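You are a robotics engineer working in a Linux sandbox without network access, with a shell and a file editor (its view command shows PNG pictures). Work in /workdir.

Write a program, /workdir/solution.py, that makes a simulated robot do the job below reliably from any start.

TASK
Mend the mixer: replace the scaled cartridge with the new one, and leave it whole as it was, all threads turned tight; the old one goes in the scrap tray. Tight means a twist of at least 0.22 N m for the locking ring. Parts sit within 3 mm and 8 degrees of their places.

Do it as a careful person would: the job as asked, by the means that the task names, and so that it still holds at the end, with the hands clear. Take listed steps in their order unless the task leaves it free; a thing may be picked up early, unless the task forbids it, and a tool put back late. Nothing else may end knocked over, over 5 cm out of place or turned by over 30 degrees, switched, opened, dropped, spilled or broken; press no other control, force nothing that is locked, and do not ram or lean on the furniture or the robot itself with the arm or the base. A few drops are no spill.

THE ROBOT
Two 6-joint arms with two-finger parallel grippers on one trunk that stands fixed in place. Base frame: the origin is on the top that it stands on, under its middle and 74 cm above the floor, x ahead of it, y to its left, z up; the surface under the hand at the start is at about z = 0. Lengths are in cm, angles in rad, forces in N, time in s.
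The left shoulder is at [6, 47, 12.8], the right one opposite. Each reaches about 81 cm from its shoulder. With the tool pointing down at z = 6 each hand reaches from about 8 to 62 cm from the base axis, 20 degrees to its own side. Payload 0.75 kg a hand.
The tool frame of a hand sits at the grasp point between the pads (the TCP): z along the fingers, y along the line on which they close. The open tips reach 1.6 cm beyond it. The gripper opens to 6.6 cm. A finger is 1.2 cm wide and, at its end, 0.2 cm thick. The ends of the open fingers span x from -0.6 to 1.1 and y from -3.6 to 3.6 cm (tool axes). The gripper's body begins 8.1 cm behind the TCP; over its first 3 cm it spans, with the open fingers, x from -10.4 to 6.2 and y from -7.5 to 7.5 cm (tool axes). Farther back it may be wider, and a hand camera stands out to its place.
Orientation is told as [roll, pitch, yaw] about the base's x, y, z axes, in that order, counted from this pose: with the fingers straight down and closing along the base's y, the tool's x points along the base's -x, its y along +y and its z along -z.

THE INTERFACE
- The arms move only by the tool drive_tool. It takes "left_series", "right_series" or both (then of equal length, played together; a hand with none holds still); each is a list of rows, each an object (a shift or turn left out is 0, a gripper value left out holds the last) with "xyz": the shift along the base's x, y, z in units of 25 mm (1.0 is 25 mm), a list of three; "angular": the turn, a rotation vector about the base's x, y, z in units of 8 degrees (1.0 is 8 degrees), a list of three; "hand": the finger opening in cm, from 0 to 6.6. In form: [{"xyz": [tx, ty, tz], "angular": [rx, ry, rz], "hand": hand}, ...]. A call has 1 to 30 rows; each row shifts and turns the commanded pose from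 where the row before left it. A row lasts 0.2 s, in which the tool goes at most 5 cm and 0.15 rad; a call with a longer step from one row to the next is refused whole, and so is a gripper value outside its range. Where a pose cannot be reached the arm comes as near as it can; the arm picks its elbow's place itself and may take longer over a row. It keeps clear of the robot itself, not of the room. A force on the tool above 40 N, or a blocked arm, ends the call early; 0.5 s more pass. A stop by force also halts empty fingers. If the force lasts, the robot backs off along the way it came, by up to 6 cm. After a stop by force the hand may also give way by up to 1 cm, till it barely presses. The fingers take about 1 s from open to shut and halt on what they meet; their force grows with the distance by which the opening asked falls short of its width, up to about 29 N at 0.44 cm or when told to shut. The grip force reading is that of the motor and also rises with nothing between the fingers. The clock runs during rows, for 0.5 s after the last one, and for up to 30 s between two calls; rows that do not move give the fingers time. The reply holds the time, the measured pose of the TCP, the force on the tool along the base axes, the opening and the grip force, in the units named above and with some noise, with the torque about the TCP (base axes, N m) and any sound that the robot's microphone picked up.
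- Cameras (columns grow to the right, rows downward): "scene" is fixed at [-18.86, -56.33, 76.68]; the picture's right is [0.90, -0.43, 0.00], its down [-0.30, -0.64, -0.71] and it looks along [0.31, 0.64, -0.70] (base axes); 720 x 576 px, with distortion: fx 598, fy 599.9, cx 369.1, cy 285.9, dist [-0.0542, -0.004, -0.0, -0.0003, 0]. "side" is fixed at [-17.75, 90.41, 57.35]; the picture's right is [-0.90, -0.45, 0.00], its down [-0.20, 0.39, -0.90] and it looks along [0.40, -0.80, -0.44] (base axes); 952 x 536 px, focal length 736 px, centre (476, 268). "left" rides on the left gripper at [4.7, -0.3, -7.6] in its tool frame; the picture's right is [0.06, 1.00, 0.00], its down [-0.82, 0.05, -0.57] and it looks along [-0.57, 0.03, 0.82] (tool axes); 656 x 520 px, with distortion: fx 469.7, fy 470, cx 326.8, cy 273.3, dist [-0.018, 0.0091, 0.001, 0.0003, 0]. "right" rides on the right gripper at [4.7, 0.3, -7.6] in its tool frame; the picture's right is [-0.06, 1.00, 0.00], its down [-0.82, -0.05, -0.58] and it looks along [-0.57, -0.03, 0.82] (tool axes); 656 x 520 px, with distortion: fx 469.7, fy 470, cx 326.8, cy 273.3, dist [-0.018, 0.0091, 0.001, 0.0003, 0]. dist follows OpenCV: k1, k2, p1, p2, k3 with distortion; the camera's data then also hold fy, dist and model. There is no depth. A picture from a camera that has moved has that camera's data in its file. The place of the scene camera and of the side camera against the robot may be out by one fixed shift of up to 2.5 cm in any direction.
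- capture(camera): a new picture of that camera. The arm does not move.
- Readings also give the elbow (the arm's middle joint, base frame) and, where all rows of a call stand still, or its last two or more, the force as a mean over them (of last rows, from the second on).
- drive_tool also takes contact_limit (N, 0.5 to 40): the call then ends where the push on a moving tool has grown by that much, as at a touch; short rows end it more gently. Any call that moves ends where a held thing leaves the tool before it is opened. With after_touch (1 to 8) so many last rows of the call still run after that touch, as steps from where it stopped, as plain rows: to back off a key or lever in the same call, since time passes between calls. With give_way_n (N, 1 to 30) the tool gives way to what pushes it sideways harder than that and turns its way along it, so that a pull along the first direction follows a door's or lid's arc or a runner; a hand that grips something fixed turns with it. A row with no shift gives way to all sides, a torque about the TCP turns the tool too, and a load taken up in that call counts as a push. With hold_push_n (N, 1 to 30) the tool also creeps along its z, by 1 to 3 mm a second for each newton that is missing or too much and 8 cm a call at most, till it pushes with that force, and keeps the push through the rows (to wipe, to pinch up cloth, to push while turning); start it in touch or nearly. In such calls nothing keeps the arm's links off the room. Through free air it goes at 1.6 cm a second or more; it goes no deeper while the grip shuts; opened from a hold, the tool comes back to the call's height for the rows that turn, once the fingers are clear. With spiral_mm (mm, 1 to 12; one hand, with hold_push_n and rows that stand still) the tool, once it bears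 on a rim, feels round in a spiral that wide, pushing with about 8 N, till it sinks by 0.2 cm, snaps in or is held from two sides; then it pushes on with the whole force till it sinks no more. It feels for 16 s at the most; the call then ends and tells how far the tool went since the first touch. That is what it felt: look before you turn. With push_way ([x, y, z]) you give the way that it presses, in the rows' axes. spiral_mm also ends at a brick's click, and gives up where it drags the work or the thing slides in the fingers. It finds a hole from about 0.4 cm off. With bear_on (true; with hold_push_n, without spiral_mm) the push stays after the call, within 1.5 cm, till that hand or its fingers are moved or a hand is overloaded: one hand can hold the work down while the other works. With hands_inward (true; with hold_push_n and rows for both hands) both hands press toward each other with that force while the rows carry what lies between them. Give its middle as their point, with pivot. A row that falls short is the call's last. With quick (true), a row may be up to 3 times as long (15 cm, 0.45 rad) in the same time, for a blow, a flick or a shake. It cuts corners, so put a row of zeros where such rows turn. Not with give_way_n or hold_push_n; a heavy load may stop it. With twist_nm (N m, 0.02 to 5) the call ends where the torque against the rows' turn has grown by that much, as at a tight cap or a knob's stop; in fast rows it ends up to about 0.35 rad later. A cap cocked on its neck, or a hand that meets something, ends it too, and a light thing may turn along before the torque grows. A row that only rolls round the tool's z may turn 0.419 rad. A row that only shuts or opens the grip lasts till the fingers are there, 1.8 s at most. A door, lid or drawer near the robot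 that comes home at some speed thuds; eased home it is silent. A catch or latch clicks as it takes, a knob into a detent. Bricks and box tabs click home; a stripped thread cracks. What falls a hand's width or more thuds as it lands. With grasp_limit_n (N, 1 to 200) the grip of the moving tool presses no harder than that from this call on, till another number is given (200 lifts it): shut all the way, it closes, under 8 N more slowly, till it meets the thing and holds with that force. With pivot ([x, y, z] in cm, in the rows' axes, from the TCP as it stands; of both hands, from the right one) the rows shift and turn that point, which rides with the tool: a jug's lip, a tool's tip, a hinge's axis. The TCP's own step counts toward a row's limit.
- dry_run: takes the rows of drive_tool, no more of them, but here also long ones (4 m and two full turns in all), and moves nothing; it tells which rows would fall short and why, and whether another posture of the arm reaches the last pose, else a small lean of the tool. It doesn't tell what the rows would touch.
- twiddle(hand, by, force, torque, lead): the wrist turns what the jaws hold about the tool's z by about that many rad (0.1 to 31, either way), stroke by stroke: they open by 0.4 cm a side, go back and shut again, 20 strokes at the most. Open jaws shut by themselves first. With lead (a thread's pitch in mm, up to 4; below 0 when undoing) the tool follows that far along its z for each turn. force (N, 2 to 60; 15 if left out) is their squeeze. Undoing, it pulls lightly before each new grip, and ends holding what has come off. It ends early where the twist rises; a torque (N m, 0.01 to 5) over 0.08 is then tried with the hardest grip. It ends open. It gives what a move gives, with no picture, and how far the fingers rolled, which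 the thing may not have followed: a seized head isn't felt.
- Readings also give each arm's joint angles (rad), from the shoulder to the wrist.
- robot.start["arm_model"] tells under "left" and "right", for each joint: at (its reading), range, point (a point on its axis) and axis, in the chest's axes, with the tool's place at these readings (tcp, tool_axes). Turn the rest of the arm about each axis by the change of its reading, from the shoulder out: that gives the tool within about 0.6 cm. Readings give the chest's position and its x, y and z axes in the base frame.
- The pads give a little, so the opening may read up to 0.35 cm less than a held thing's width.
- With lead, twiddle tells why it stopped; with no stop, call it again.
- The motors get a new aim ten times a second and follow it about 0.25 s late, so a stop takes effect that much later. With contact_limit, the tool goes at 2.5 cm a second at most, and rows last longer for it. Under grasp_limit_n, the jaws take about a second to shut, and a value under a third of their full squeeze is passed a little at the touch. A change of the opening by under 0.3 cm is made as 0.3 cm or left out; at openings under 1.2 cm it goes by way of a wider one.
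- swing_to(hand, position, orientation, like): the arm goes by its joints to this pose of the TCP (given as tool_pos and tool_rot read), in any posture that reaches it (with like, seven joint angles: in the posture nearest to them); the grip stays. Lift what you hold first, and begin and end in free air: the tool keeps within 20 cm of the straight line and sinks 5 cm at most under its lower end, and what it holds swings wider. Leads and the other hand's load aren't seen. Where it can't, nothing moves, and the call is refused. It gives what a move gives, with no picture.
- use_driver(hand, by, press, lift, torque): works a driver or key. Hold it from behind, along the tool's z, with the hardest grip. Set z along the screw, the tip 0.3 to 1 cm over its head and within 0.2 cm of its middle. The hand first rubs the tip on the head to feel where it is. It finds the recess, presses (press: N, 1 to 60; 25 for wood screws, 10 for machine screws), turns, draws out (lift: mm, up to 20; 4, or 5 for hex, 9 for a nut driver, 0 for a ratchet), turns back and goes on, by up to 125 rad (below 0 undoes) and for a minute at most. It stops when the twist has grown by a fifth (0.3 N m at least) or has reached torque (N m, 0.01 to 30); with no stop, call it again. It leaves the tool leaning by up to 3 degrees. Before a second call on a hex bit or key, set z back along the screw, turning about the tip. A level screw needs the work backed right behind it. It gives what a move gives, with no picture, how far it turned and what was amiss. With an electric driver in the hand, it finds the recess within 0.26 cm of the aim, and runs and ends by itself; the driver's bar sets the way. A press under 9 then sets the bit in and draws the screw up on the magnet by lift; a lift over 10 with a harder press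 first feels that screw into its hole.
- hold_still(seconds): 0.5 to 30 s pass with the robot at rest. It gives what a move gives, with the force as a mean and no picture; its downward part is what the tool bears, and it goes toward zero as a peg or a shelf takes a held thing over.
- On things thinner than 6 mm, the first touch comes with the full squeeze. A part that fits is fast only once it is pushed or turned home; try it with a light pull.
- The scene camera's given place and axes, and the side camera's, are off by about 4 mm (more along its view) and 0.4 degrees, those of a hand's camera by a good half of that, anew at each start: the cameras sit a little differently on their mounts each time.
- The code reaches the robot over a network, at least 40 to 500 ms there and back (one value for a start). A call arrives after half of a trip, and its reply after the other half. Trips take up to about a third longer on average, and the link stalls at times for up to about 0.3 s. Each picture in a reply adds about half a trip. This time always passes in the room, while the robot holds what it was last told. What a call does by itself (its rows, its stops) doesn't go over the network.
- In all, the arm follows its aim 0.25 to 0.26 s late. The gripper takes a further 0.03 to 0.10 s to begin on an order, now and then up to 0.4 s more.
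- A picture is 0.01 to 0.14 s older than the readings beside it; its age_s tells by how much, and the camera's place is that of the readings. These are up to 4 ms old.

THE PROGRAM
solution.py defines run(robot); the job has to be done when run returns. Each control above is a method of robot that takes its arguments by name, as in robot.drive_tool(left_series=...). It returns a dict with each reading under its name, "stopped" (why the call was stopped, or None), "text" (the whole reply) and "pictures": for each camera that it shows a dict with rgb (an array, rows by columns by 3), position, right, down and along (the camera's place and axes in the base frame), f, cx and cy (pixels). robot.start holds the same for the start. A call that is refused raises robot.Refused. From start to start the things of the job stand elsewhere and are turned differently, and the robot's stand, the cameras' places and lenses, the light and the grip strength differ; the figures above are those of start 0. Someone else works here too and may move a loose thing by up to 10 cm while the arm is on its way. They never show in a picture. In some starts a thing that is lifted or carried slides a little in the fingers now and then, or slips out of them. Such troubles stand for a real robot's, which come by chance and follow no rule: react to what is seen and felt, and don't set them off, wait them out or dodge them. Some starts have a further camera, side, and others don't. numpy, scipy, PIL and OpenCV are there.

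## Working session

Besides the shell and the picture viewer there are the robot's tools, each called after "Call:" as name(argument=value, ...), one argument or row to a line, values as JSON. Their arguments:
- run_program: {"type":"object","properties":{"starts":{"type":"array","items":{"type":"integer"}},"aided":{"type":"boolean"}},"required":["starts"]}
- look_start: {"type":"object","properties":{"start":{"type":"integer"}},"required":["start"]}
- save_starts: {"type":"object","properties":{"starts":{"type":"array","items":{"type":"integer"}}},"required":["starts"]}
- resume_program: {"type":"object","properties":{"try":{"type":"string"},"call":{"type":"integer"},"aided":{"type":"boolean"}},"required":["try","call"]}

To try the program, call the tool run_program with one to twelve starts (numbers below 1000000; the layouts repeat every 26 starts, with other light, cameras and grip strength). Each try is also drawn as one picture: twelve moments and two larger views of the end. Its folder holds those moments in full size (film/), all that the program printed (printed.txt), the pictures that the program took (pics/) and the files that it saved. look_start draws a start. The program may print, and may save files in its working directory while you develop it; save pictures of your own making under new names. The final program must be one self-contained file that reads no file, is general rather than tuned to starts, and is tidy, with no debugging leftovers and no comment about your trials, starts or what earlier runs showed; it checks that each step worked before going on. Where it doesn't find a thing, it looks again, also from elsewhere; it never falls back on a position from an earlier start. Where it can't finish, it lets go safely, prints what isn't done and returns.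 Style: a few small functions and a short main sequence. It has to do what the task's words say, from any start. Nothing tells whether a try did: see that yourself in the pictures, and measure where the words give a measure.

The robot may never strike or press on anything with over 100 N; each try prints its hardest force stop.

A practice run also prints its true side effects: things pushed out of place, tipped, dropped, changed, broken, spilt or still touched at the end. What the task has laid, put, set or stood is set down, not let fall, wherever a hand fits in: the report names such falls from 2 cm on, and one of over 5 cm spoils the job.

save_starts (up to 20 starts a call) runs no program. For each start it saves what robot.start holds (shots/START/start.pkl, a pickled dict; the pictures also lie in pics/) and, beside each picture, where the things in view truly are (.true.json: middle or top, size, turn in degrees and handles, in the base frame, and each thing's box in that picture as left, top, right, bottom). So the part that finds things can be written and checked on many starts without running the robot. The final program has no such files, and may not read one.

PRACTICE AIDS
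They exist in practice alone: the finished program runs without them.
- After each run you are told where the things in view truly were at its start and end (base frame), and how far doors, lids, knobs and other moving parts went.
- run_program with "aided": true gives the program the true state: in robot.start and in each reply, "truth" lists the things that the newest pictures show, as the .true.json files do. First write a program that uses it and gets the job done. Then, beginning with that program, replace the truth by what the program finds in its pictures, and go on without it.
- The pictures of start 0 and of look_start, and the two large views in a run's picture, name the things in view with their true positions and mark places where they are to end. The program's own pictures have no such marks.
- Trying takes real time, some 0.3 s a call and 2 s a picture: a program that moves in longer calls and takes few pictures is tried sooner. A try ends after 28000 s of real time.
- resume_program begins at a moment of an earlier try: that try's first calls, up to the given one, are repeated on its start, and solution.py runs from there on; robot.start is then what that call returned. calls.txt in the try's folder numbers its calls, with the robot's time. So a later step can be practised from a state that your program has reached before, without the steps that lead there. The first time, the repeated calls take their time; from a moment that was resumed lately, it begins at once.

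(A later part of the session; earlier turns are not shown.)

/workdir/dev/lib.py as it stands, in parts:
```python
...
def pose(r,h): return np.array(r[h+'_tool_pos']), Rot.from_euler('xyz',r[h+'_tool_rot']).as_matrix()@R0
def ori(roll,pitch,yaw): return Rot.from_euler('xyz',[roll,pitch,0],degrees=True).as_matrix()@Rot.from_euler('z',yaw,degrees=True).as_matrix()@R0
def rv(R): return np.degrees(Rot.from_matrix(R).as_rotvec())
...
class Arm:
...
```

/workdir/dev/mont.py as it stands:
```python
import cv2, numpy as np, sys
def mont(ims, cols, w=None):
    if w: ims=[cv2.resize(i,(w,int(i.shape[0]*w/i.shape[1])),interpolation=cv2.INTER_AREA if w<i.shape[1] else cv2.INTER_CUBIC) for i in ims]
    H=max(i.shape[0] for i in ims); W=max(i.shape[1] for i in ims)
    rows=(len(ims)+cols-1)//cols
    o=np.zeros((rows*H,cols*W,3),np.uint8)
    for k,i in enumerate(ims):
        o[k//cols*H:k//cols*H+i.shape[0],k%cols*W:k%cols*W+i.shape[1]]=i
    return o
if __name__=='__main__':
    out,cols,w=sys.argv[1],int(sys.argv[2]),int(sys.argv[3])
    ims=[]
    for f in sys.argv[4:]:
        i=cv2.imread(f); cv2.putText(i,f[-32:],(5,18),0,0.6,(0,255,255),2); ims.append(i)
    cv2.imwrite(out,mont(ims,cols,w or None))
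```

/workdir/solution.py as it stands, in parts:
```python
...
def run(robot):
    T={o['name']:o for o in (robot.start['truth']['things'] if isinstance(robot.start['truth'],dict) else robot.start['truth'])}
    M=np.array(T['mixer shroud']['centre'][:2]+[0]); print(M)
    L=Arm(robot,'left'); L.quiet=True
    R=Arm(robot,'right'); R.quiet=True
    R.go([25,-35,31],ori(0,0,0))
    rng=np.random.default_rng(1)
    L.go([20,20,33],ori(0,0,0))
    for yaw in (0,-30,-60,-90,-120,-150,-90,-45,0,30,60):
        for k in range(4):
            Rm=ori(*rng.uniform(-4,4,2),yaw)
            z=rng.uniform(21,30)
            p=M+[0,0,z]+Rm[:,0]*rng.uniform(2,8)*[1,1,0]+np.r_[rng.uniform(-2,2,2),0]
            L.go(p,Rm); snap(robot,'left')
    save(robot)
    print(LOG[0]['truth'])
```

View /workdir/out/a.png

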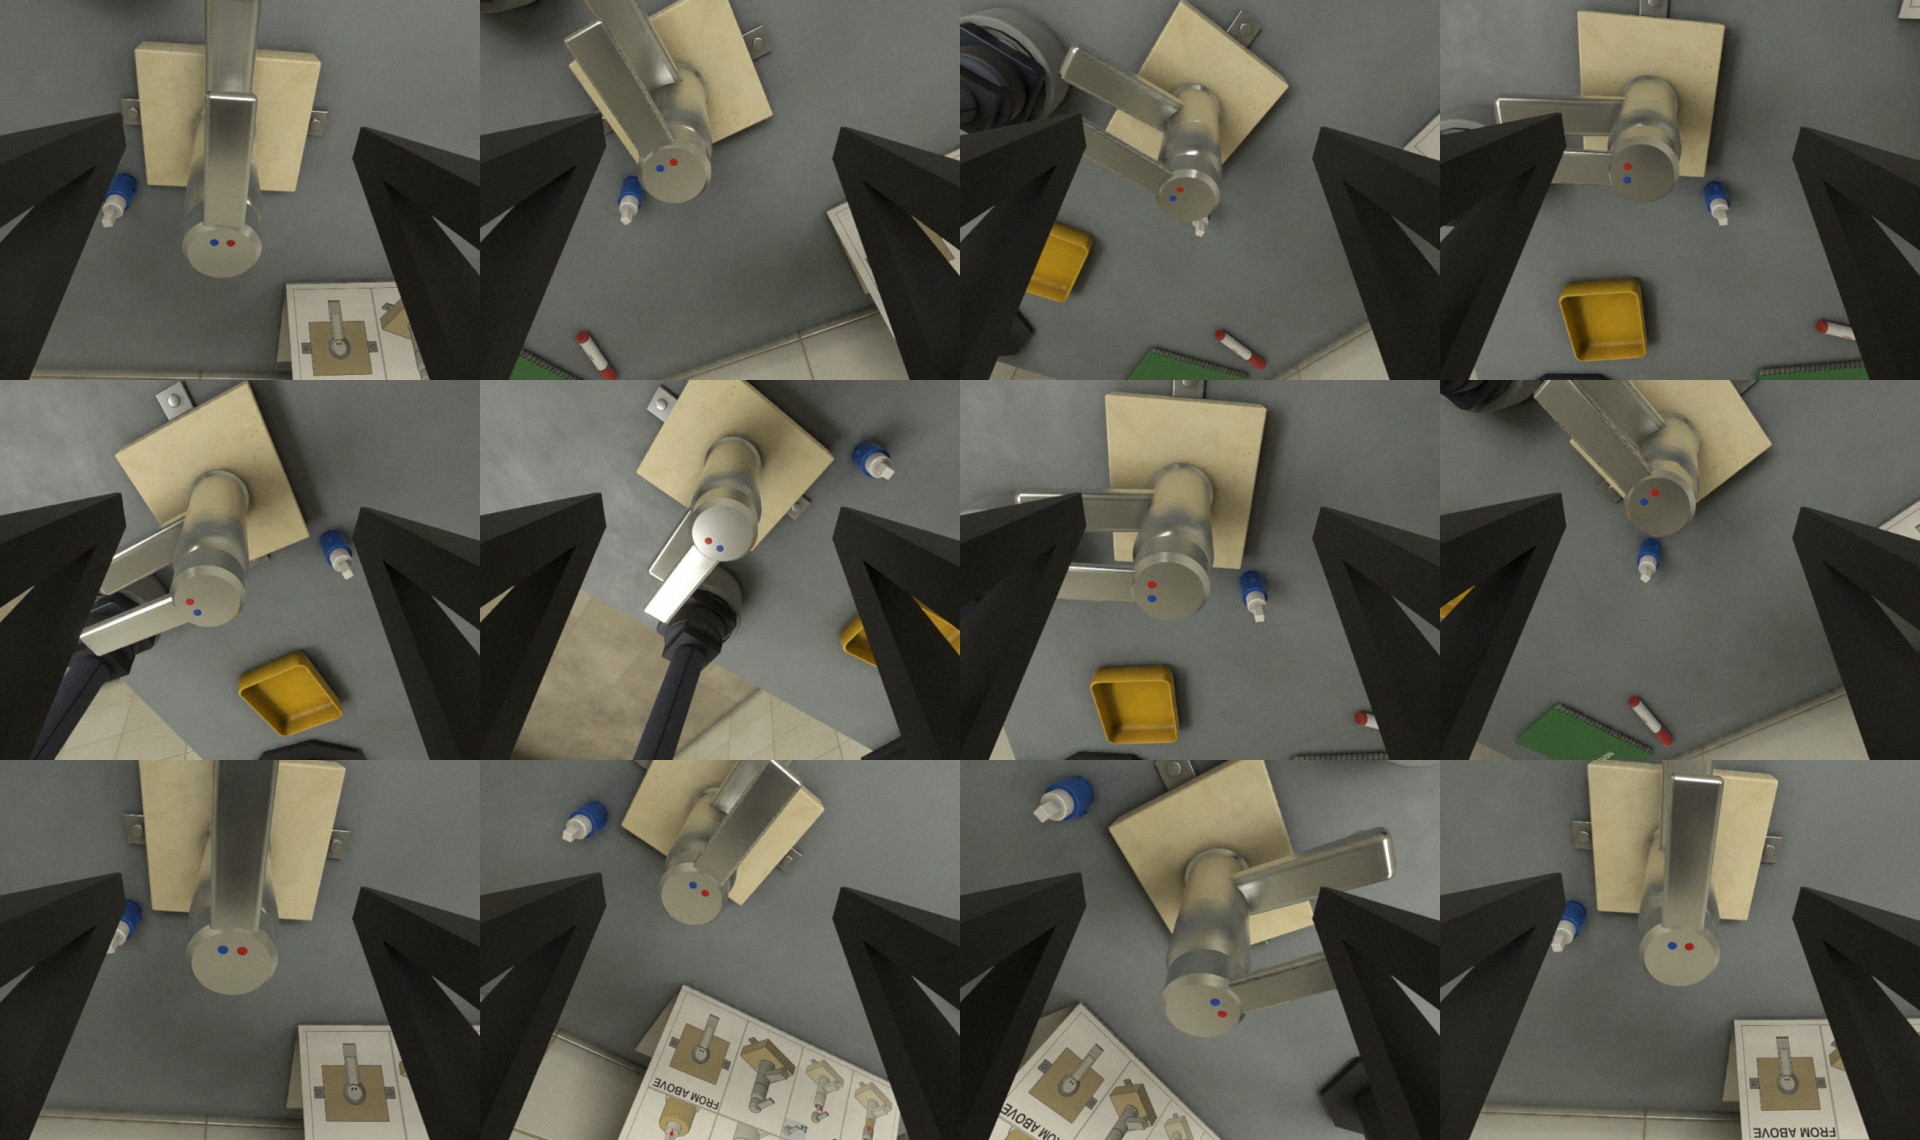

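```bash
cd /workdir; cat > dev/vis.py <<'E'
import numpy as np, cv2, pickle, sys
from scipy.spatial.transform import Rotation as Rot
from scipy.optimize import least_squares
from scipy.ndimage import map_coordinates
sys.path.insert(0,'/workdir/dev')
from lib import pose, rv, ori
from mont import mont
def campose(pic):
    C=np.array([pic['right'],pic['down'],pic['along']],float).T
    U,_,Vt=np.linalg.svd(C)
    return np.array(pic['position'],float),U@Vt
def proj(pic,p,C,X):
    q=(np.asarray(X,float)-p)@C
    x=q[...,0]/q[...,2]; y=q[...,1]/q[...,2]
    k1,k2,p1,p2,k3=pic.get('dist',np.zeros(5)); r2=x*x+y*y
    s=1+k1*r2+k2*r2*r2+k3*r2**3
    return np.stack([pic['f']*(x*s+2*p1*x*y+p2*(r2+2*x*x))+pic['cx'],pic.get('fy',pic['f'])*(y*s+p1*(r2+2*y*y)+2*p2*x*y)+pic['cy']],-1)
def ray(pic,C,uv):
    K=np.array([[pic['f'],0,pic['cx']],[0,pic.get('fy',pic['f']),pic['cy']],[0,0,1]])
    u=cv2.undistortPoints(np.array(uv,float).reshape(-1,1,2),K,np.array(pic.get('dist',np.zeros(5)),float))[:,0]
    d=np.c_[u,np.ones(len(u))]@C.T
    return d/np.linalg.norm(d,axis=1,keepdims=True)
def samp(img,uv): return map_coordinates(img,[uv[...,1],uv[...,0]],order=1,mode='nearest')
def move(p,C,x): return p+x[:3],Rot.from_rotvec(x[3:6]).as_matrix()@C
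def zoom(rgb,c,half,s):
    M=np.array([[s,0,-(c[0]-half)*s+(s-1)/2],[0,s,-(c[1]-half)*s+(s-1)/2]],float)
    return cv2.warpAffine(rgb[...,::-1].copy(),M,(int(2*half*s),)*2,flags=cv2.INTER_CUBIC),M
def draw(im,uv,col=(0,255,0),M=None,r=1):
    for u in np.reshape(uv,(-1,2)):
        if M is not None: u=M@np.r_[u,1]
        if np.all(np.abs(u)<1e4): cv2.circle(im,(int(round(u[0]*16)),int(round(u[1]*16))),int(r*16),col,-1,cv2.LINE_AA,4)
E
cat > dev/ba1.py <<'E'
from vis import *
def dots(pic,p,C,M):
    f=pic['rgb'].astype(float); s=f.sum(2)+30
    red=(f[...,0]-np.maximum(f[...,1],f[...,2]))/s; blue=(f[...,2]-f[...,0])/s
    e=proj(pic,p,C,M+[[-0.9,0.45,17.6],[-0.9,-0.45,17.6]]); sep=np.linalg.norm(e[0]-e[1])
    out=[]
    for m,t in((red,.17),(blue,.1)):
        n,lab,st,cen=cv2.connectedComponentsWithStats((cv2.GaussianBlur(m,(0,0),1)>t).astype(np.uint8))
        out.append([cen[i] for i in range(1,n) if .05*sep**2<st[i,4]<.6*sep**2])
    best=[(np.linalg.norm((a-b)-(e[0]-e[1])),a,b) for a in out[0] for b in out[1]]
    if not best: return None
    d,a,b=min(best,key=lambda t:t[0])
    return np.array([a,b]) if d<.35*sep else None
def edges(G,p):
    a,b,h=G[:3]; t=np.linspace(-.85,.85,24); P=[];N=[];T=[]
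    for ax,sg in((0,1),(0,-1),(1,1),(1,-1)):
        n=np.zeros(3); n[ax]=sg; tt=np.zeros(3); tt[1-ax]=1
        low=p[ax]*sg>(a,b)[ax]
        P+=[n*(a,b)[ax]+tt*u*(b,a)[ax]+[0,0,0 if low else h] for u in t]; N+=[n]*len(t);T+=[tt]*len(t)
    return np.array(P),np.array(N),np.array(T)
def occluded(P,p):
    s=np.linspace(0,1,120)[:,None,None]; X=P+(p-P)*s
    x,y,z=X[...,0],X[...,1],X[...,2]
    return (((np.hypot(x,y)<2.9)&(z<18))|((x<0)&(x>-11.5)&(abs(y)<1.9)&(z>5)&(z<10))|((x<0)&(x>-8.5)&(abs(y)<1.5)&(z>15.5)&(z<18))).any(0)
def measure(pic,p,C,M,G,W):
    f=cv2.GaussianBlur(pic['rgb'].astype(np.float32),(0,0),.8)
    wood=f[...,0]*1.0+f[...,1]*0.3-f[...,2]*1.1
    P,N,T=edges(G,p-M); u=proj(pic,p,C,P+M); t=proj(pic,p,C,P+M+T*.1)-u; t/=np.linalg.norm(t,axis=1,keepdims=True)
    n=np.c_[t[:,1],-t[:,0]]; n*=np.sign(np.sum(n*(proj(pic,p,C,P+M+N*.1)-u),1))[:,None]
    s=np.arange(-W,W+.1,.25); U=u[:,None]+n[:,None]*s[:,None]
    g=samp(wood,U-n[:,None])-samp(wood,U+n[:,None]); k=g.argmax(1)
    dark=np.min([samp(f.mean(2),u+n*d) for d in(-6,-3,0,3,6)],0)<35
    ok=(g.max(1)>8)&(k>0)&(k<len(s)-1)&~occluded(P,p-M)&~dark&(u>5).all(1)&(u<[650,514]).all(1)
    return ok,u+n*s[k][:,None],n
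def resid(pic,p,C,M,G,D,meas,p0):
    ok,u,n=meas; P=edges(G,p0-M)[0]
    r=np.sum((proj(pic,p,C,P+M)-u)*n,1)[ok]
    return np.r_[r,3*(proj(pic,p,C,M+[[G[3],G[4],17.6],[G[3],-G[4],17.6]])-D).ravel()]
if __name__=='__main__':
  G=np.array([5,6,2.4,-.9,.45]); F=[]
  for run in sys.argv[1:]:
    d=pickle.load(open(f'runs/{run}/log.pkl','rb'))
    M=np.array([o for o in d['start']['truth'] if o['name']=='mixer shroud'][0]['centre'][:2]+[0])
    for l in d['log']:
        pic=l['pic']; p,C=campose(pic); D=dots(pic,p,C,M)
        if D is None: continue
        F.append(dict(run=run,l=l,pic=pic,M=M,p=p,C=C,D=D))
  print(len(F))
  for it,W in enumerate((0,30,15,8,4,3,3)):
    H=np.zeros((5,5));g=np.zeros(5);rr=[]
    for f in F:
        pic,M=f['pic'],f['M']; pr,Cr=campose(pic)
        meas=measure(pic,f['p'],f['C'],M,G,max(W,1))
        if W==0: meas[0][:]=False
        def fun(x,G=G):
            p,C=move(f['p'],f['C'],x)
            return np.r_[resid(pic,p,C,M,G,f['D'],meas,f['p']),(p-pr)/(1.5 if it<3 else 10),rv(C@Cr.T)/(3 if it<3 else 20)]
        s=least_squares(fun,np.zeros(6),loss='cauchy',f_scale=max(.5,W/6),x_scale=[1,1,1,.03,.03,.03])
        r=fun(s.x); w=1/np.sqrt(1+(r/max(.5,W/6))**2)
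        J=np.array([(fun(s.x+1e-5*e)-r)/1e-5 for e in np.eye(6)]).T*w[:,None]; JG=np.array([(fun(s.x,G+1e-5*e)-r)/1e-5 for e in np.eye(5)]).T*w[:,None]
        Q=np.eye(len(r))-J@np.linalg.pinv(J); H+=JG.T@Q@JG; g+=JG.T@Q@(r*w)
        f['p'],f['C']=move(f['p'],f['C'],s.x); f['n']=meas[0].sum(); f['res']=np.median(abs(r[:-6])); f['cov']=np.linalg.inv(J.T@J)*.4**2; rr.append(f['res'])
    if it>0: G=G-np.linalg.solve(H+np.eye(5),g)
    print(it,np.round(G,3),np.median(rr))
  ims=[]
  for f in F[::max(1,len(F)//6)][:6]:
    im=f['pic']['rgb'][...,::-1].copy(); draw(im,proj(f['pic'],f['p'],f['C'],edges(G,f['p']-f['M'])[0]+f['M'])); ims.append(im)
  cv2.imwrite('out/a.png',mont(ims,3))
  for f in F[::3]:
    pt,Rt=pose(f['l']['read'],'left'); pr,Cr=campose(f['pic']); dR=f['C']@Cr.T
    print(f['run'],pt,round(np.degrees(f['l']['read']['left_tool_rot'][2])),'dTCP',f['p']+dR@(pt-pr)-pt,'dR',rv(dR),f['n'],round(f['res'],2),np.sqrt(np.diag(f['cov']))[[0,1,2]])
  for f in F: f['pic']={k:v for k,v in f['pic'].items() if k!='rgb'}; f['l']=dict(read=f['l']['read'])
  pickle.dump(F,open('out/poses.pkl','wb'))
E
python3 dev/ba1.py 003_start0 003_start2 003_start8
```

```text
132
0 [ 5.    6.    2.4  -0.9   0.45] 0.045691167878004535
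1 [ 5.89  6.91  2.35 -0.9   0.44] 0.37231891427683017
2 [ 6.07  7.21  2.61 -0.82  0.4 ] 0.15765788114699586
3 [ 6.24  7.35  2.02 -0.84  0.41] 0.13813501099127148
4 [ 6.14  7.19  2.43 -0.77  0.41] 0.132566566829867
5 [ 6.09  7.11  2.6  -0.78  0.41] 0.12380509322938768
6 [ 6.06  7.07  2.68 -0.78  0.41] 0.12645416063870113
003_start0 [ 7.56  7.28 22.13] 0 dTCP [0.88 0.04 0.41] dR [ 0.75 -3.5   0.79] 68 0.2 [0.02 0.01 0.01]
003_start0 [12.02  8.84 26.82] 0 dTCP [1.03 0.15 0.57] dR [ 0.87 -3.25  1.61] 39 0.2 [0.02 0.01 0.02]
003_start0 [14.34 10.1  24.99] -30 dTCP [0.98 0.08 0.35] dR [ 1.47 -3.19  1.13] 22 0.13 [0.04 0.08 0.1 ]
003_start0 [13.5  13.33 28.59] -60 dTCP [1.04 0.15 0.56] dR [ 1.21 -3.17  1.54] 31 0.06 [0.03 0.05 0.03]
003_start0 [16.41 11.16 26.16] -90 dTCP [0.81 0.14 0.49] dR [ 1.67 -3.51  1.37] 36 0.17 [0.02 0.05 0.04]
003_start0 [15.28  8.74 24.18] -90 dTCP [0.79 0.1  0.21] dR [ 0.03 -3.37  1.57] 4 0.06 [0.14 1.   1.03]
003_start0 [16.41 10.14 23.06] -120 dTCP [0.68 0.05 0.4 ] dR [ 1.57 -3.69  1.07] 37 0.1 [0.02 0.02 0.02]
003_start0 [18.8   9.21 23.12] -150 dTCP [0.59 0.13 0.37] dR [ 1.82 -3.4   1.02] 46 0.11 [0.02 0.02 0.02]
003_start0 [16.38 12.2  23.35] -90 dTCP [0.82 0.04 0.32] dR [ 2.84 -3.37  0.83] 40 0.22 [0.02 0.05 0.03]
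003_start0 [15.72 13.03 25.48] -90 dTCP [0.86 0.12 0.28] dR [ 1.99 -3.37  1.1 ] 33 0.18 [0.02 0.05 0.03]
003_start0 [ 8.86 11.49 22.52] -45 dTCP [ 1.02 -0.06  0.45] dR [ 0.86 -3.49  0.71] 44 0.05 [0.03 0.03 0.02]
003_start0 [12.44  7.53 24.91] 0 dTCP [1.   0.09 0.5 ] dR [ 0.9  -3.24  1.33] 38 0.14 [0.02 0.01 0.02]
003_start0 [ 9.98  6.49 26.85] 30 dTCP [0.94 0.18 0.63] dR [ 0.44 -3.18  1.62] 43 0.09 [0.02 0.02 0.03]
003_start0 [11.2   1.72 26.71] 30 dTCP [0.7  0.24 0.46] dR [ 0.71 -3.25  2.36] 32 0.16 [0.04 0.05 0.04]
003_start0 [11.61  1.34 21.69] 59 dTCP [0.72 0.33 0.48] dR [-0.47 -3.45  1.13] 44 0.15 [0.02 0.03 0.01]
003_start2 [14.51 12.42 25.74] 0 dTCP [0.67 0.93 0.24] dR [2.03 0.39 2.01] 35 0.15 [0.02 0.01 0.02]
003_start2 [11.31 15.57 25.94] -30 dTCP [0.78 2.42 0.05] dR [-5.74  0.28 -1.5 ] 20 0.24 [0.07 0.08 0.04]
003_start2 [11.6  15.92 28.64] -30 dTCP [ 1.22  1.79 -1.16] dR [-4.05  0.26 -0.48] 9 0.06 [0.11 0.15 0.12]
003_start2 [14.18 16.99 27.43] -60 dTCP [0.67 0.84 0.21] dR [1.77 0.62 1.73] 19 0.12 [0.08 0.07 0.04]
003_start2 [16.95 14.63 26.7 ] -90 dTCP [0.52 0.72 0.23] dR [1.88 0.51 1.91] 31 0.2 [0.03 0.03 0.03]
003_start2 [19.65 17.25 24.41] -120 dTCP [0.76 1.16 0.66] dR [1.4  1.35 1.92] 43 0.09 [0.03 0.04 0.02]
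003_start2 [18.86 15.96 23.6 ] -120 dTCP [0.48 0.69 0.16] dR [1.79 0.79 1.9 ] 44 0.15 [0.02 0.03 0.02]
003_start2 [21.75 16.9  27.86] -150 dTCP [-2.79 -0.95 -3.94] dR [ 1.26 -1.24  2.55] 18 0.13 [0.04 0.06 0.03]
003_start2 [14.47 19.78 23.76] -90 dTCP [0.53 0.74 0.16] dR [1.75 0.49 1.94] 44 0.13 [0.02 0.04 0.02]
003_start2 [13.56 14.87 27.74] -45 dTCP [0.62 0.64 0.23] dR [2.97 0.59 2.  ] 8 0.06 [0.11 0.38 0.09]
003_start2 [13.04 16.76 28.52] -45 dTCP [ 0.77  2.68 -0.24] dR [-6.14  0.24 -0.36] 14 0.18 [0.13 0.07 0.04]
003_start2 [13.   11.48 26.16] 0 dTCP [0.69 0.93 0.25] dR [2.12 0.35 1.95] 45 0.18 [0.03 0.01 0.02]
003_start2 [ 9.43  7.67 22.12] 30 dTCP [0.65 0.96 0.1 ] dR [2.01 0.36 1.95] 43 0.12 [0.03 0.03 0.01]
003_start2 [12.23  6.1  21.33] 60 dTCP [0.53 1.01 0.2 ] dR [1.25 0.54 1.95] 34 0.2 [0.02 0.04 0.02]
003_start2 [11.61  3.93 24.87] 60 dTCP [0.52 1.08 0.38] dR [0.7  0.46 1.99] 38 0.19 [0.03 0.06 0.02]
003_start8 [10.04 11.61 23.31] 0 dTCP [0.08 0.75 0.39] dR [ 0.01  2.87 -0.14] 64 0.15 [0.02 0.01 0.01]
003_start8 [10.74 16.99 26.63] -30 dTCP [0.06 0.76 0.31] dR [ 0.13  2.83 -0.4 ] 45 0.12 [0.03 0.04 0.02]
003_start8 [11.31 19.02 27.13] -60 dTCP [-0.    0.6   0.36] dR [-0.39  2.8  -0.59] 37 0.09 [0.06 0.09 0.04]
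003_start8 [11.07 18.41 28.3 ] -60 dTCP [0.01 0.7  0.4 ] dR [-0.39  2.71 -0.6 ] 36 0.05 [0.05 0.07 0.03]
003_start8 [15.66 14.29 27.61] -90 dTCP [-0.02  0.51  0.37] dR [-0.41  2.75  0.17] 5 0.04 [0.11 1.32 1.2 ]
003_start8 [18.13 14.67 27.97] -120 dTCP [-0.01  0.48  0.46] dR [-0.97  2.81 -0.55] 27 0.09 [0.02 0.03 0.03]
003_start8 [19.12 13.82 27.33] -150 dTCP [-0.06  0.46  0.46] dR [-1.1   2.81 -0.52] 35 0.11 [0.02 0.04 0.04]
003_start8 [19.17 13.01 22.26] -150 dTCP [-0.07  0.47  0.37] dR [-1.01  2.84  0.03] 39 0.12 [0.02 0.02 0.02]
003_start8 [15.47 21.08 23.16] -90 dTCP [-0.08  0.52  0.3 ] dR [-0.78  2.69 -0.09] 19 0.13 [0.04 0.06 0.04]
003_start8 [14.33 14.64 21.51] -45 dTCP [0.06 0.51 0.32] dR [0.36 2.73 0.42] 5 0.01 [0.09 0.17 0.1 ]
003_start8 [10.76 11.95 21.65] -1 dTCP [-0.03  0.75  0.34] dR [0.01 1.95 0.08] 25 0.12 [0.17 0.03 0.1 ]
003_start8 [ 9.62 12.31 25.66] 0 dTCP [0.06 0.75 0.44] dR [-0.04  2.81 -0.36] 65 0.22 [0.02 0.01 0.01]
003_start8 [11.02 11.03 22.27] 30 dTCP [-0.18  0.26 -0.56] dR [ 5.14 -3.44  3.6 ] 2 0.06 [1.35 0.09 1.11]
003_start8 [13.06  5.16 27.42] 60 dTCP [0.08 0.93 0.59] dR [-0.82  2.95 -0.65] 34 0.11 [0.03 0.07 0.04]
```

View /workdir/out/a.png

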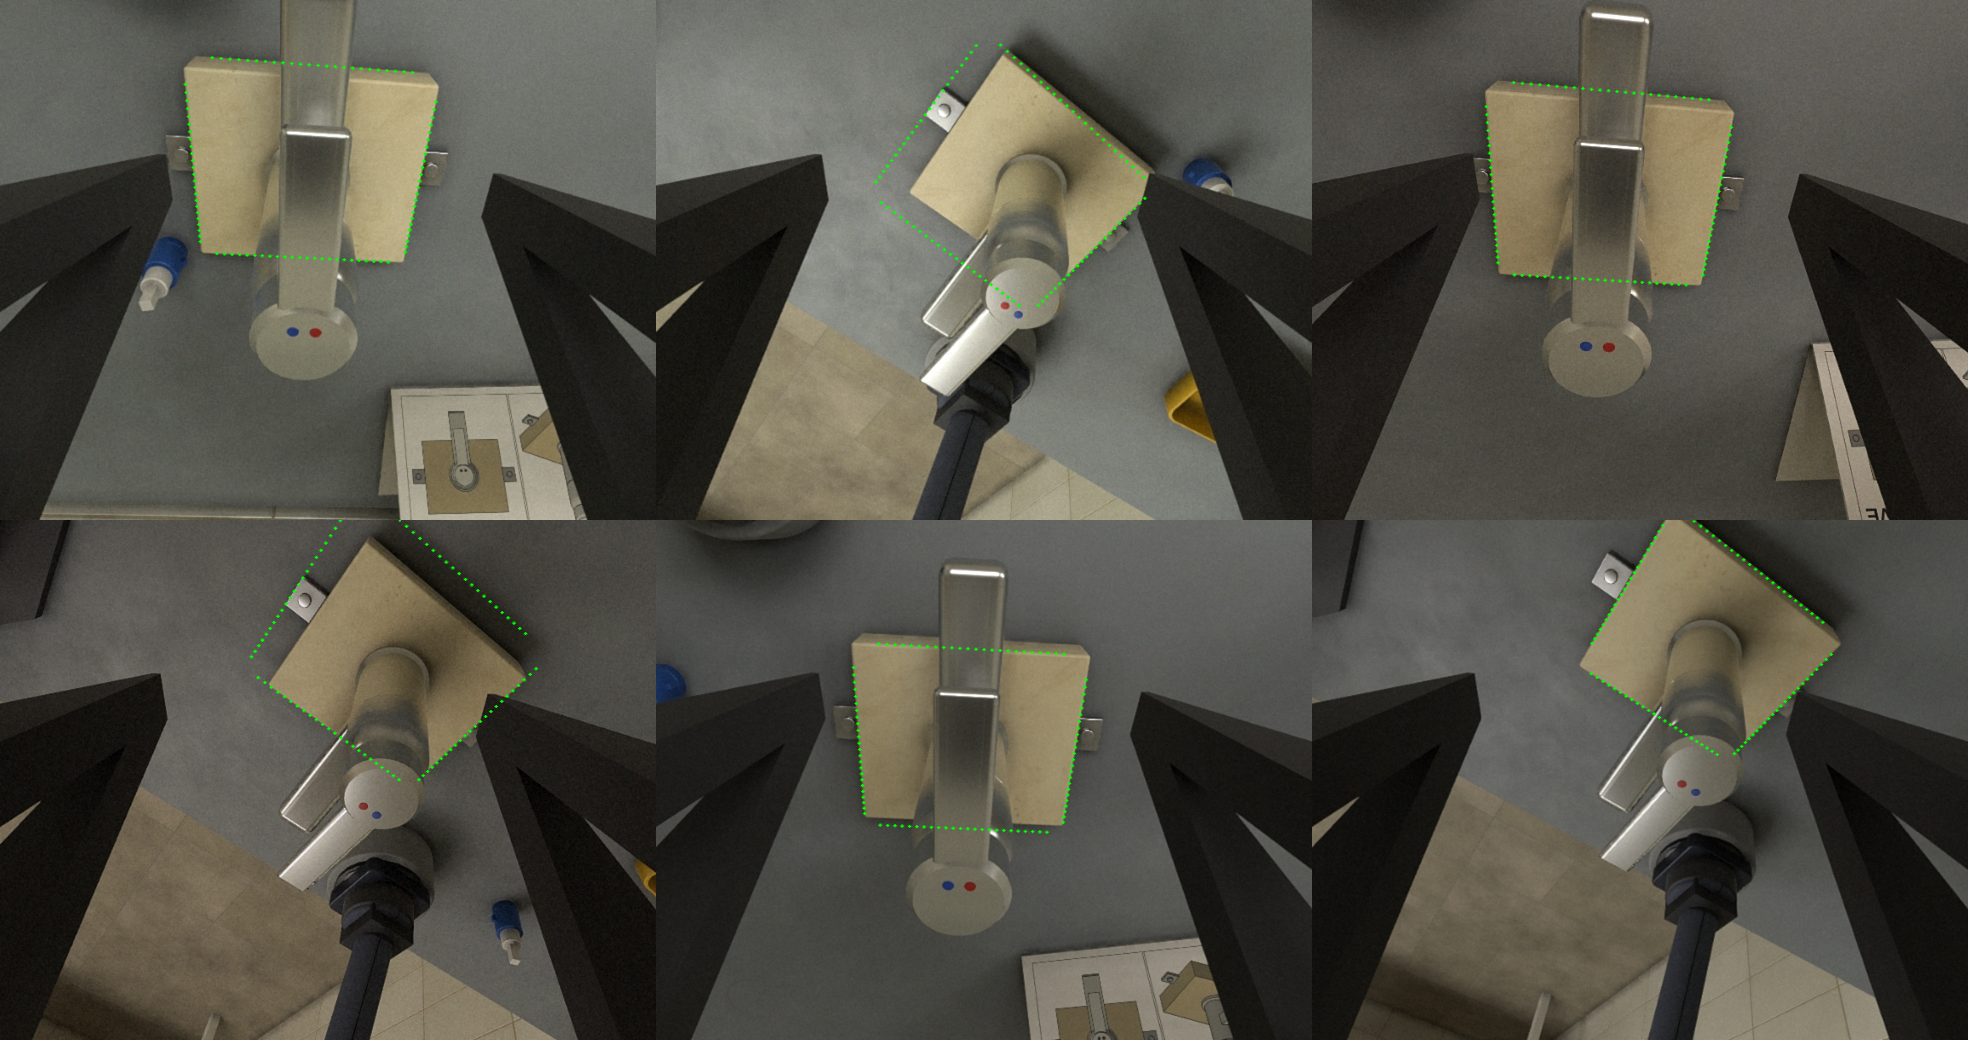

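```bash
cd /workdir; sed -i 's/G=np.array(\[5,6,2.4,-.9,.45\])/G=np.array([6,7,3,-.8,.4])/; s/for f in F\[::3\]:/for f in F[:0]:/; s/(0,30,15,8,4,3,3)/(0,30,20,15,8,4,3,3,3,3)/; s/if it>0: G=/if it>3: G=/' dev/ba1.py; python3 dev/ba1.py 003_start0 003_start2 003_start8
cat > dev/kin1.py <<'E'
from vis import *
F=pickle.load(open('out/poses.pkl','rb'))
def fk(model,q):
    R=np.eye(3);t=np.zeros(3);pts=[];axs=[]
    for a0,pt,ax,a in zip(model['at'],model['point'],model['axis'],q):
        pt=np.array(pt);ax=np.array(ax); pts.append(R@pt+t); axs.append(R@ax)
        r=Rot.from_rotvec(ax*(a-a0)).as_matrix(); t=t+R@(pt-r@pt); R=R@r
    return R@model['tcp']+t+[0,0,12.8],R@np.array(model['tool_axes']).T,np.array(pts)+[0,0,12.8],np.array(axs)
for run in sorted({f['run'] for f in F}):
    d=pickle.load(open(f'runs/{run}/log.pkl','rb')); model=d['start']['arm_model']['left']
    rows=[];Y=[];Wt=[];fe=[];loc=[]
    for f in F:
        if f['run']!=run or f['n']<28 or f['res']>.3: continue
        r=f['l']['read']; pt,Rt=pose(r,'left'); pr,Cr=campose(f['pic'])
        p,R,pts,axs=fk(model,r['left_joint angles']); fe.append(np.r_[p-pt,rv(R@Rt.T)]); loc.append(np.r_[Rt.T@(pr-pt),rv(Rt.T@Cr)])
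        y=np.r_[f['p']-pr,Rot.from_matrix(f['C']@Cr.T).as_rotvec()]
        J=[np.r_[np.cross(a,pr-o),a]*np.pi/180 for a,o in zip(axs,pts)]; J.pop(2)
        J+=[np.r_[Rt[:,i],0,0,0] for i in range(3)]+[np.r_[0,0,0,Rt[:,i]]*np.pi/180 for i in range(3)]+[np.r_[np.eye(3)[i],0,0,0] for i in range(3)]
        rows.append(np.array(J).T);Y.append(y);Wt.append(np.linalg.cholesky(np.linalg.inv(f['cov']+np.diag([.03]*3+[.001]*3)**2)).T)
    print(run,len(Y),'fk err',np.mean(fe,0),np.std(fe,0),'\n cam in tool',np.mean(loc,0),np.std(loc,0))
    for name,sig in (('joints+mount',[3]*6+[.2]*3+[.3]*3+[1e-3]*3),('+shift',[3]*6+[.2]*3+[.3]*3+[1]*3)):
        A=np.vstack([w@j for w,j in zip(Wt,rows)]);b=np.concatenate([w@y for w,y in zip(Wt,Y)]);sig=np.array(sig)
        s=least_squares(lambda x:np.r_[A@x-b,x/sig],np.zeros(15),loss='soft_l1');x=s.x
        E=np.array([y-j@x for y,j in zip(Y,rows)]);E[:,3:]*=57.3
        print(name,x,'cost',round(s.cost),'mad',np.round(np.median(abs(E),0)*1.48,3))
E
python3 dev/kin1.py
```

```text
132
0 [ 6.   7.   3.  -0.8  0.4] 0.03435025153598659
1 [ 6.   7.   3.  -0.8  0.4] 0.18115677302526614
2 [ 6.   7.   3.  -0.8  0.4] 0.17206668253910756
3 [ 6.   7.   3.  -0.8  0.4] 0.1879062400494743
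4 [ 6.02  7.03  2.77 -0.77  0.4 ] 0.18998048233420822
5 [ 6.03  7.04  2.75 -0.78  0.4 ] 0.12640945337821002
6 [ 6.03  7.04  2.76 -0.77  0.4 ] 0.12978322938870748
7 [ 6.04  7.04  2.75 -0.77  0.4 ] 0.11909788133829471
8 [ 6.03  7.04  2.75 -0.78  0.4 ] 0.12493160957105037
9 [ 6.03  7.04  2.75 -0.78  0.4 ] 0.12123286422852717
003_start0 34 fk err [ 0.    0.    0.   -0.    0.    0.02] [0.03 0.02 0.03 0.06 0.05 0.06] 
 cam in tool [  4.7   -0.32  -7.54 -28.14 -26.41  83.54] [0.07 0.05 0.05 0.09 0.1  0.08]
joints+mount [ 0.68  0.37 -1.18 -3.68  1.26  1.56 -0.26  0.02  0.05  0.03  0.27 -0.    0.   -0.    0.  ] cost 242 mad [0.06 0.07 0.1  0.1  0.08 0.12]
+shift [ 1.81 -0.35 -0.84 -3.66  1.66  2.7  -0.22 -0.07  0.15  0.04  0.23  0.01  0.89 -0.22 -0.18] cost 208 mad [0.05 0.04 0.09 0.09 0.07 0.11]
003_start2 34 fk err [-0.    0.01  0.01 -0.02 -0.    0.  ] [0.02 0.02 0.03 0.07 0.06 0.05] 
 cam in tool [  4.65  -0.27  -7.53 -28.1  -26.4   83.58] [0.06 0.09 0.03 0.08 0.08 0.07]
joints+mount [-1.19  0.03 -0.13  0.14  2.09  0.73 -0.17  0.16 -0.   -0.11 -0.08 -0.03  0.    0.    0.  ] cost 154 mad [0.06 0.05 0.03 0.08 0.09 0.06]
+shift [ 0.25  0.06 -0.41  0.17  2.36  2.17 -0.15  0.03  0.08 -0.11 -0.14 -0.03  0.88  0.24 -0.06] cost 118 mad [0.03 0.02 0.03 0.03 0.05 0.05]
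003_start8 34 fk err [ 0.   -0.    0.01 -0.02 -0.01  0.  ] [0.03 0.02 0.03 0.07 0.04 0.06] 
 cam in tool [  4.69  -0.33  -7.53 -28.08 -26.45  83.7 ] [0.07 0.08 0.05 0.11 0.09 0.1 ]
joints+mount [-1.84 -0.92  0.71  2.91  0.49 -1.93 -0.13  0.17 -0.06 -0.13  0.    0.    0.    0.    0.  ] cost 136 mad [0.06 0.04 0.04 0.05 0.05 0.05]
+shift [-0.91 -0.65  0.39  2.94  0.53 -1.   -0.14  0.07  0.05 -0.13 -0.03  0.01  0.54  0.31  0.1 ] cost 115 mad [0.03 0.03 0.03 0.05 0.04 0.04]
```

```bash
cd /workdir; cat > solution.py <<'E'
import sys; sys.path.insert(0,'/workdir/dev')
from lib import *
def run(robot):
    L=Arm(robot,'left'); L.quiet=True
    D=[]
    def go(p,R=None,tag='',**k):
        r=L.go(p,R,**k); D.append((tag,L.p.copy(),L.R.copy(),r))
    P=np.array([16,12,25.])
    go(P+[0,0,5],ori(0,0,0),tag='init')
    go(P,tag='init')
    for s in (0.5,1,2,4): D.append(('hold',L.p.copy(),L.R.copy(),robot.hold_still(seconds=s)))
    for ax in (2,0,1):
        for sg in (-1,1,-1):
            for k in range(12):
                go(L.p+np.eye(3)[ax]*0.15*sg,tag='ax%d'%ax)
    rng=np.random.default_rng(0)
    for k in range(40):
        go(P+rng.uniform(-4,4,3)*[1,1,.6]+[0,0,1],ori(*rng.uniform(-5,5,2),rng.uniform(-30,30)),tag='rand')
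    pickle.dump((robot.start,D),open('d.pkl','wb'))
E
cat > dev/kin.py <<'E'
from vis import *
J6=[0,1,3,4,5,6]
class Kin:
    def __init__(s,start,h):
        m=start['arm_model'][h]; g=lambda k:np.array(m[k],float)[J6]
        s.at,s.pt,s.ax,s.range=g('at'),g('point')+start['chest position'],g('axis'),g('range')
        s.ax/=np.linalg.norm(s.ax,axis=1,keepdims=True)
        s.tcp=np.array(m['tcp'])+start['chest position']; s.R=Rot.from_matrix(np.array(m['tool_axes']).T).as_matrix()
    def fk(s,q):
        R=np.eye(3);t=np.zeros(3);pts=[];axs=[]
        for pt,ax,r in zip(s.pt,s.ax,Rot.from_rotvec(s.ax*(q-s.at)[:,None]).as_matrix()):
            pts.append(R@pt+t); axs.append(R@ax); t=t+R@(pt-r@pt); R=R@r
        p=R@s.tcp+t
        return p,R@s.R,np.c_[np.cross(axs,p-np.array(pts)),axs].T
    def ik(s,p,R,q):
        for _ in range(30):
            a,A,J=s.fk(q); e=np.r_[p-a,Rot.from_matrix(R@A.T).as_rotvec()]
            d=np.linalg.solve(J,e); q=q+d*min(1,.3/(abs(d).max()+1e-9))
            if abs(d).max()<1e-6: break
        return q
E
```

```text
(no output)
```

Call:
run_program(
  starts=[2,8],
)

```text
start 2: the program ran to its end; ended at 149 s after 154 calls; force stops 0; side effects: none; picture: runs/004_start2/film.png
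truly, at the start (base frame, cm): new cartridge middle [3.5, -13.3, 3.3], turned -155.0 degrees; mixer shroud middle [16.0, 12.0, 13.0], turned -90.0 degrees; mixer handle middle [13.0, 12.0, 16.5], turned -90.0 degrees; scrap top [20.0, -23.0, 0.4], turned -94.0 degrees; notebook middle [47.0, -36.0, 0.7], turned -82.0 degrees; mixer leaflet middle [36.4, 51.8, 13.3], turned -85.0 degrees; scrap tray middle [20.0, -23.0, 1.4], turned -94.0 degrees
truly, at the end (base frame, cm): new cartridge middle [3.5, -13.3, 3.3], turned -155.0 degrees; mixer shroud middle [16.0, 12.0, 13.0], turned -90.0 degrees; mixer handle middle [13.0, 12.0, 16.5], turned -90.0 degrees; scrap top [20.0, -23.0, 0.4], turned -94.0 degrees; notebook middle [47.0, -36.0, 0.7], turned -82.0 degrees; scrap tray middle [20.0, -23.0, 1.4], turned -94.0 degrees

start 8: the program ran to its end; ended at 174 s after 154 calls; force stops 0; side effects: none; picture: runs/004_start8/film.png
truly, at the start (base frame, cm): new cartridge middle [13.8, -8.0, 3.3], turned -165.0 degrees; mixer shroud middle [16.0, 12.0, 13.0], turned -90.0 degrees; mixer handle middle [13.0, 12.0, 16.5], turned -90.0 degrees; scrap top [20.0, -23.0, 0.4], turned -94.0 degrees; mixer leaflet middle [43.4, 40.3, 13.3], turned -79.0 degrees; notebook middle [47.0, -36.0, 0.7], turned -82.0 degrees; scrap tray middle [20.0, -23.0, 1.4], turned -94.0 degrees
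truly, at the end (base frame, cm): new cartridge middle [13.8, -8.0, 3.3], turned -165.0 degrees; mixer shroud middle [16.0, 12.0, 13.0], turned -90.0 degrees; mixer handle middle [13.0, 12.0, 16.5], turned -90.0 degrees; scrap top [20.0, -23.0, 0.4], turned -94.0 degrees; notebook middle [47.0, -36.0, 0.7], turned -82.0 degrees; scrap tray middle [20.0, -23.0, 1.4], turned -94.0 degrees; mixer leaflet middle [43.4, 40.3, 13.3], turned -79.0 degrees
```

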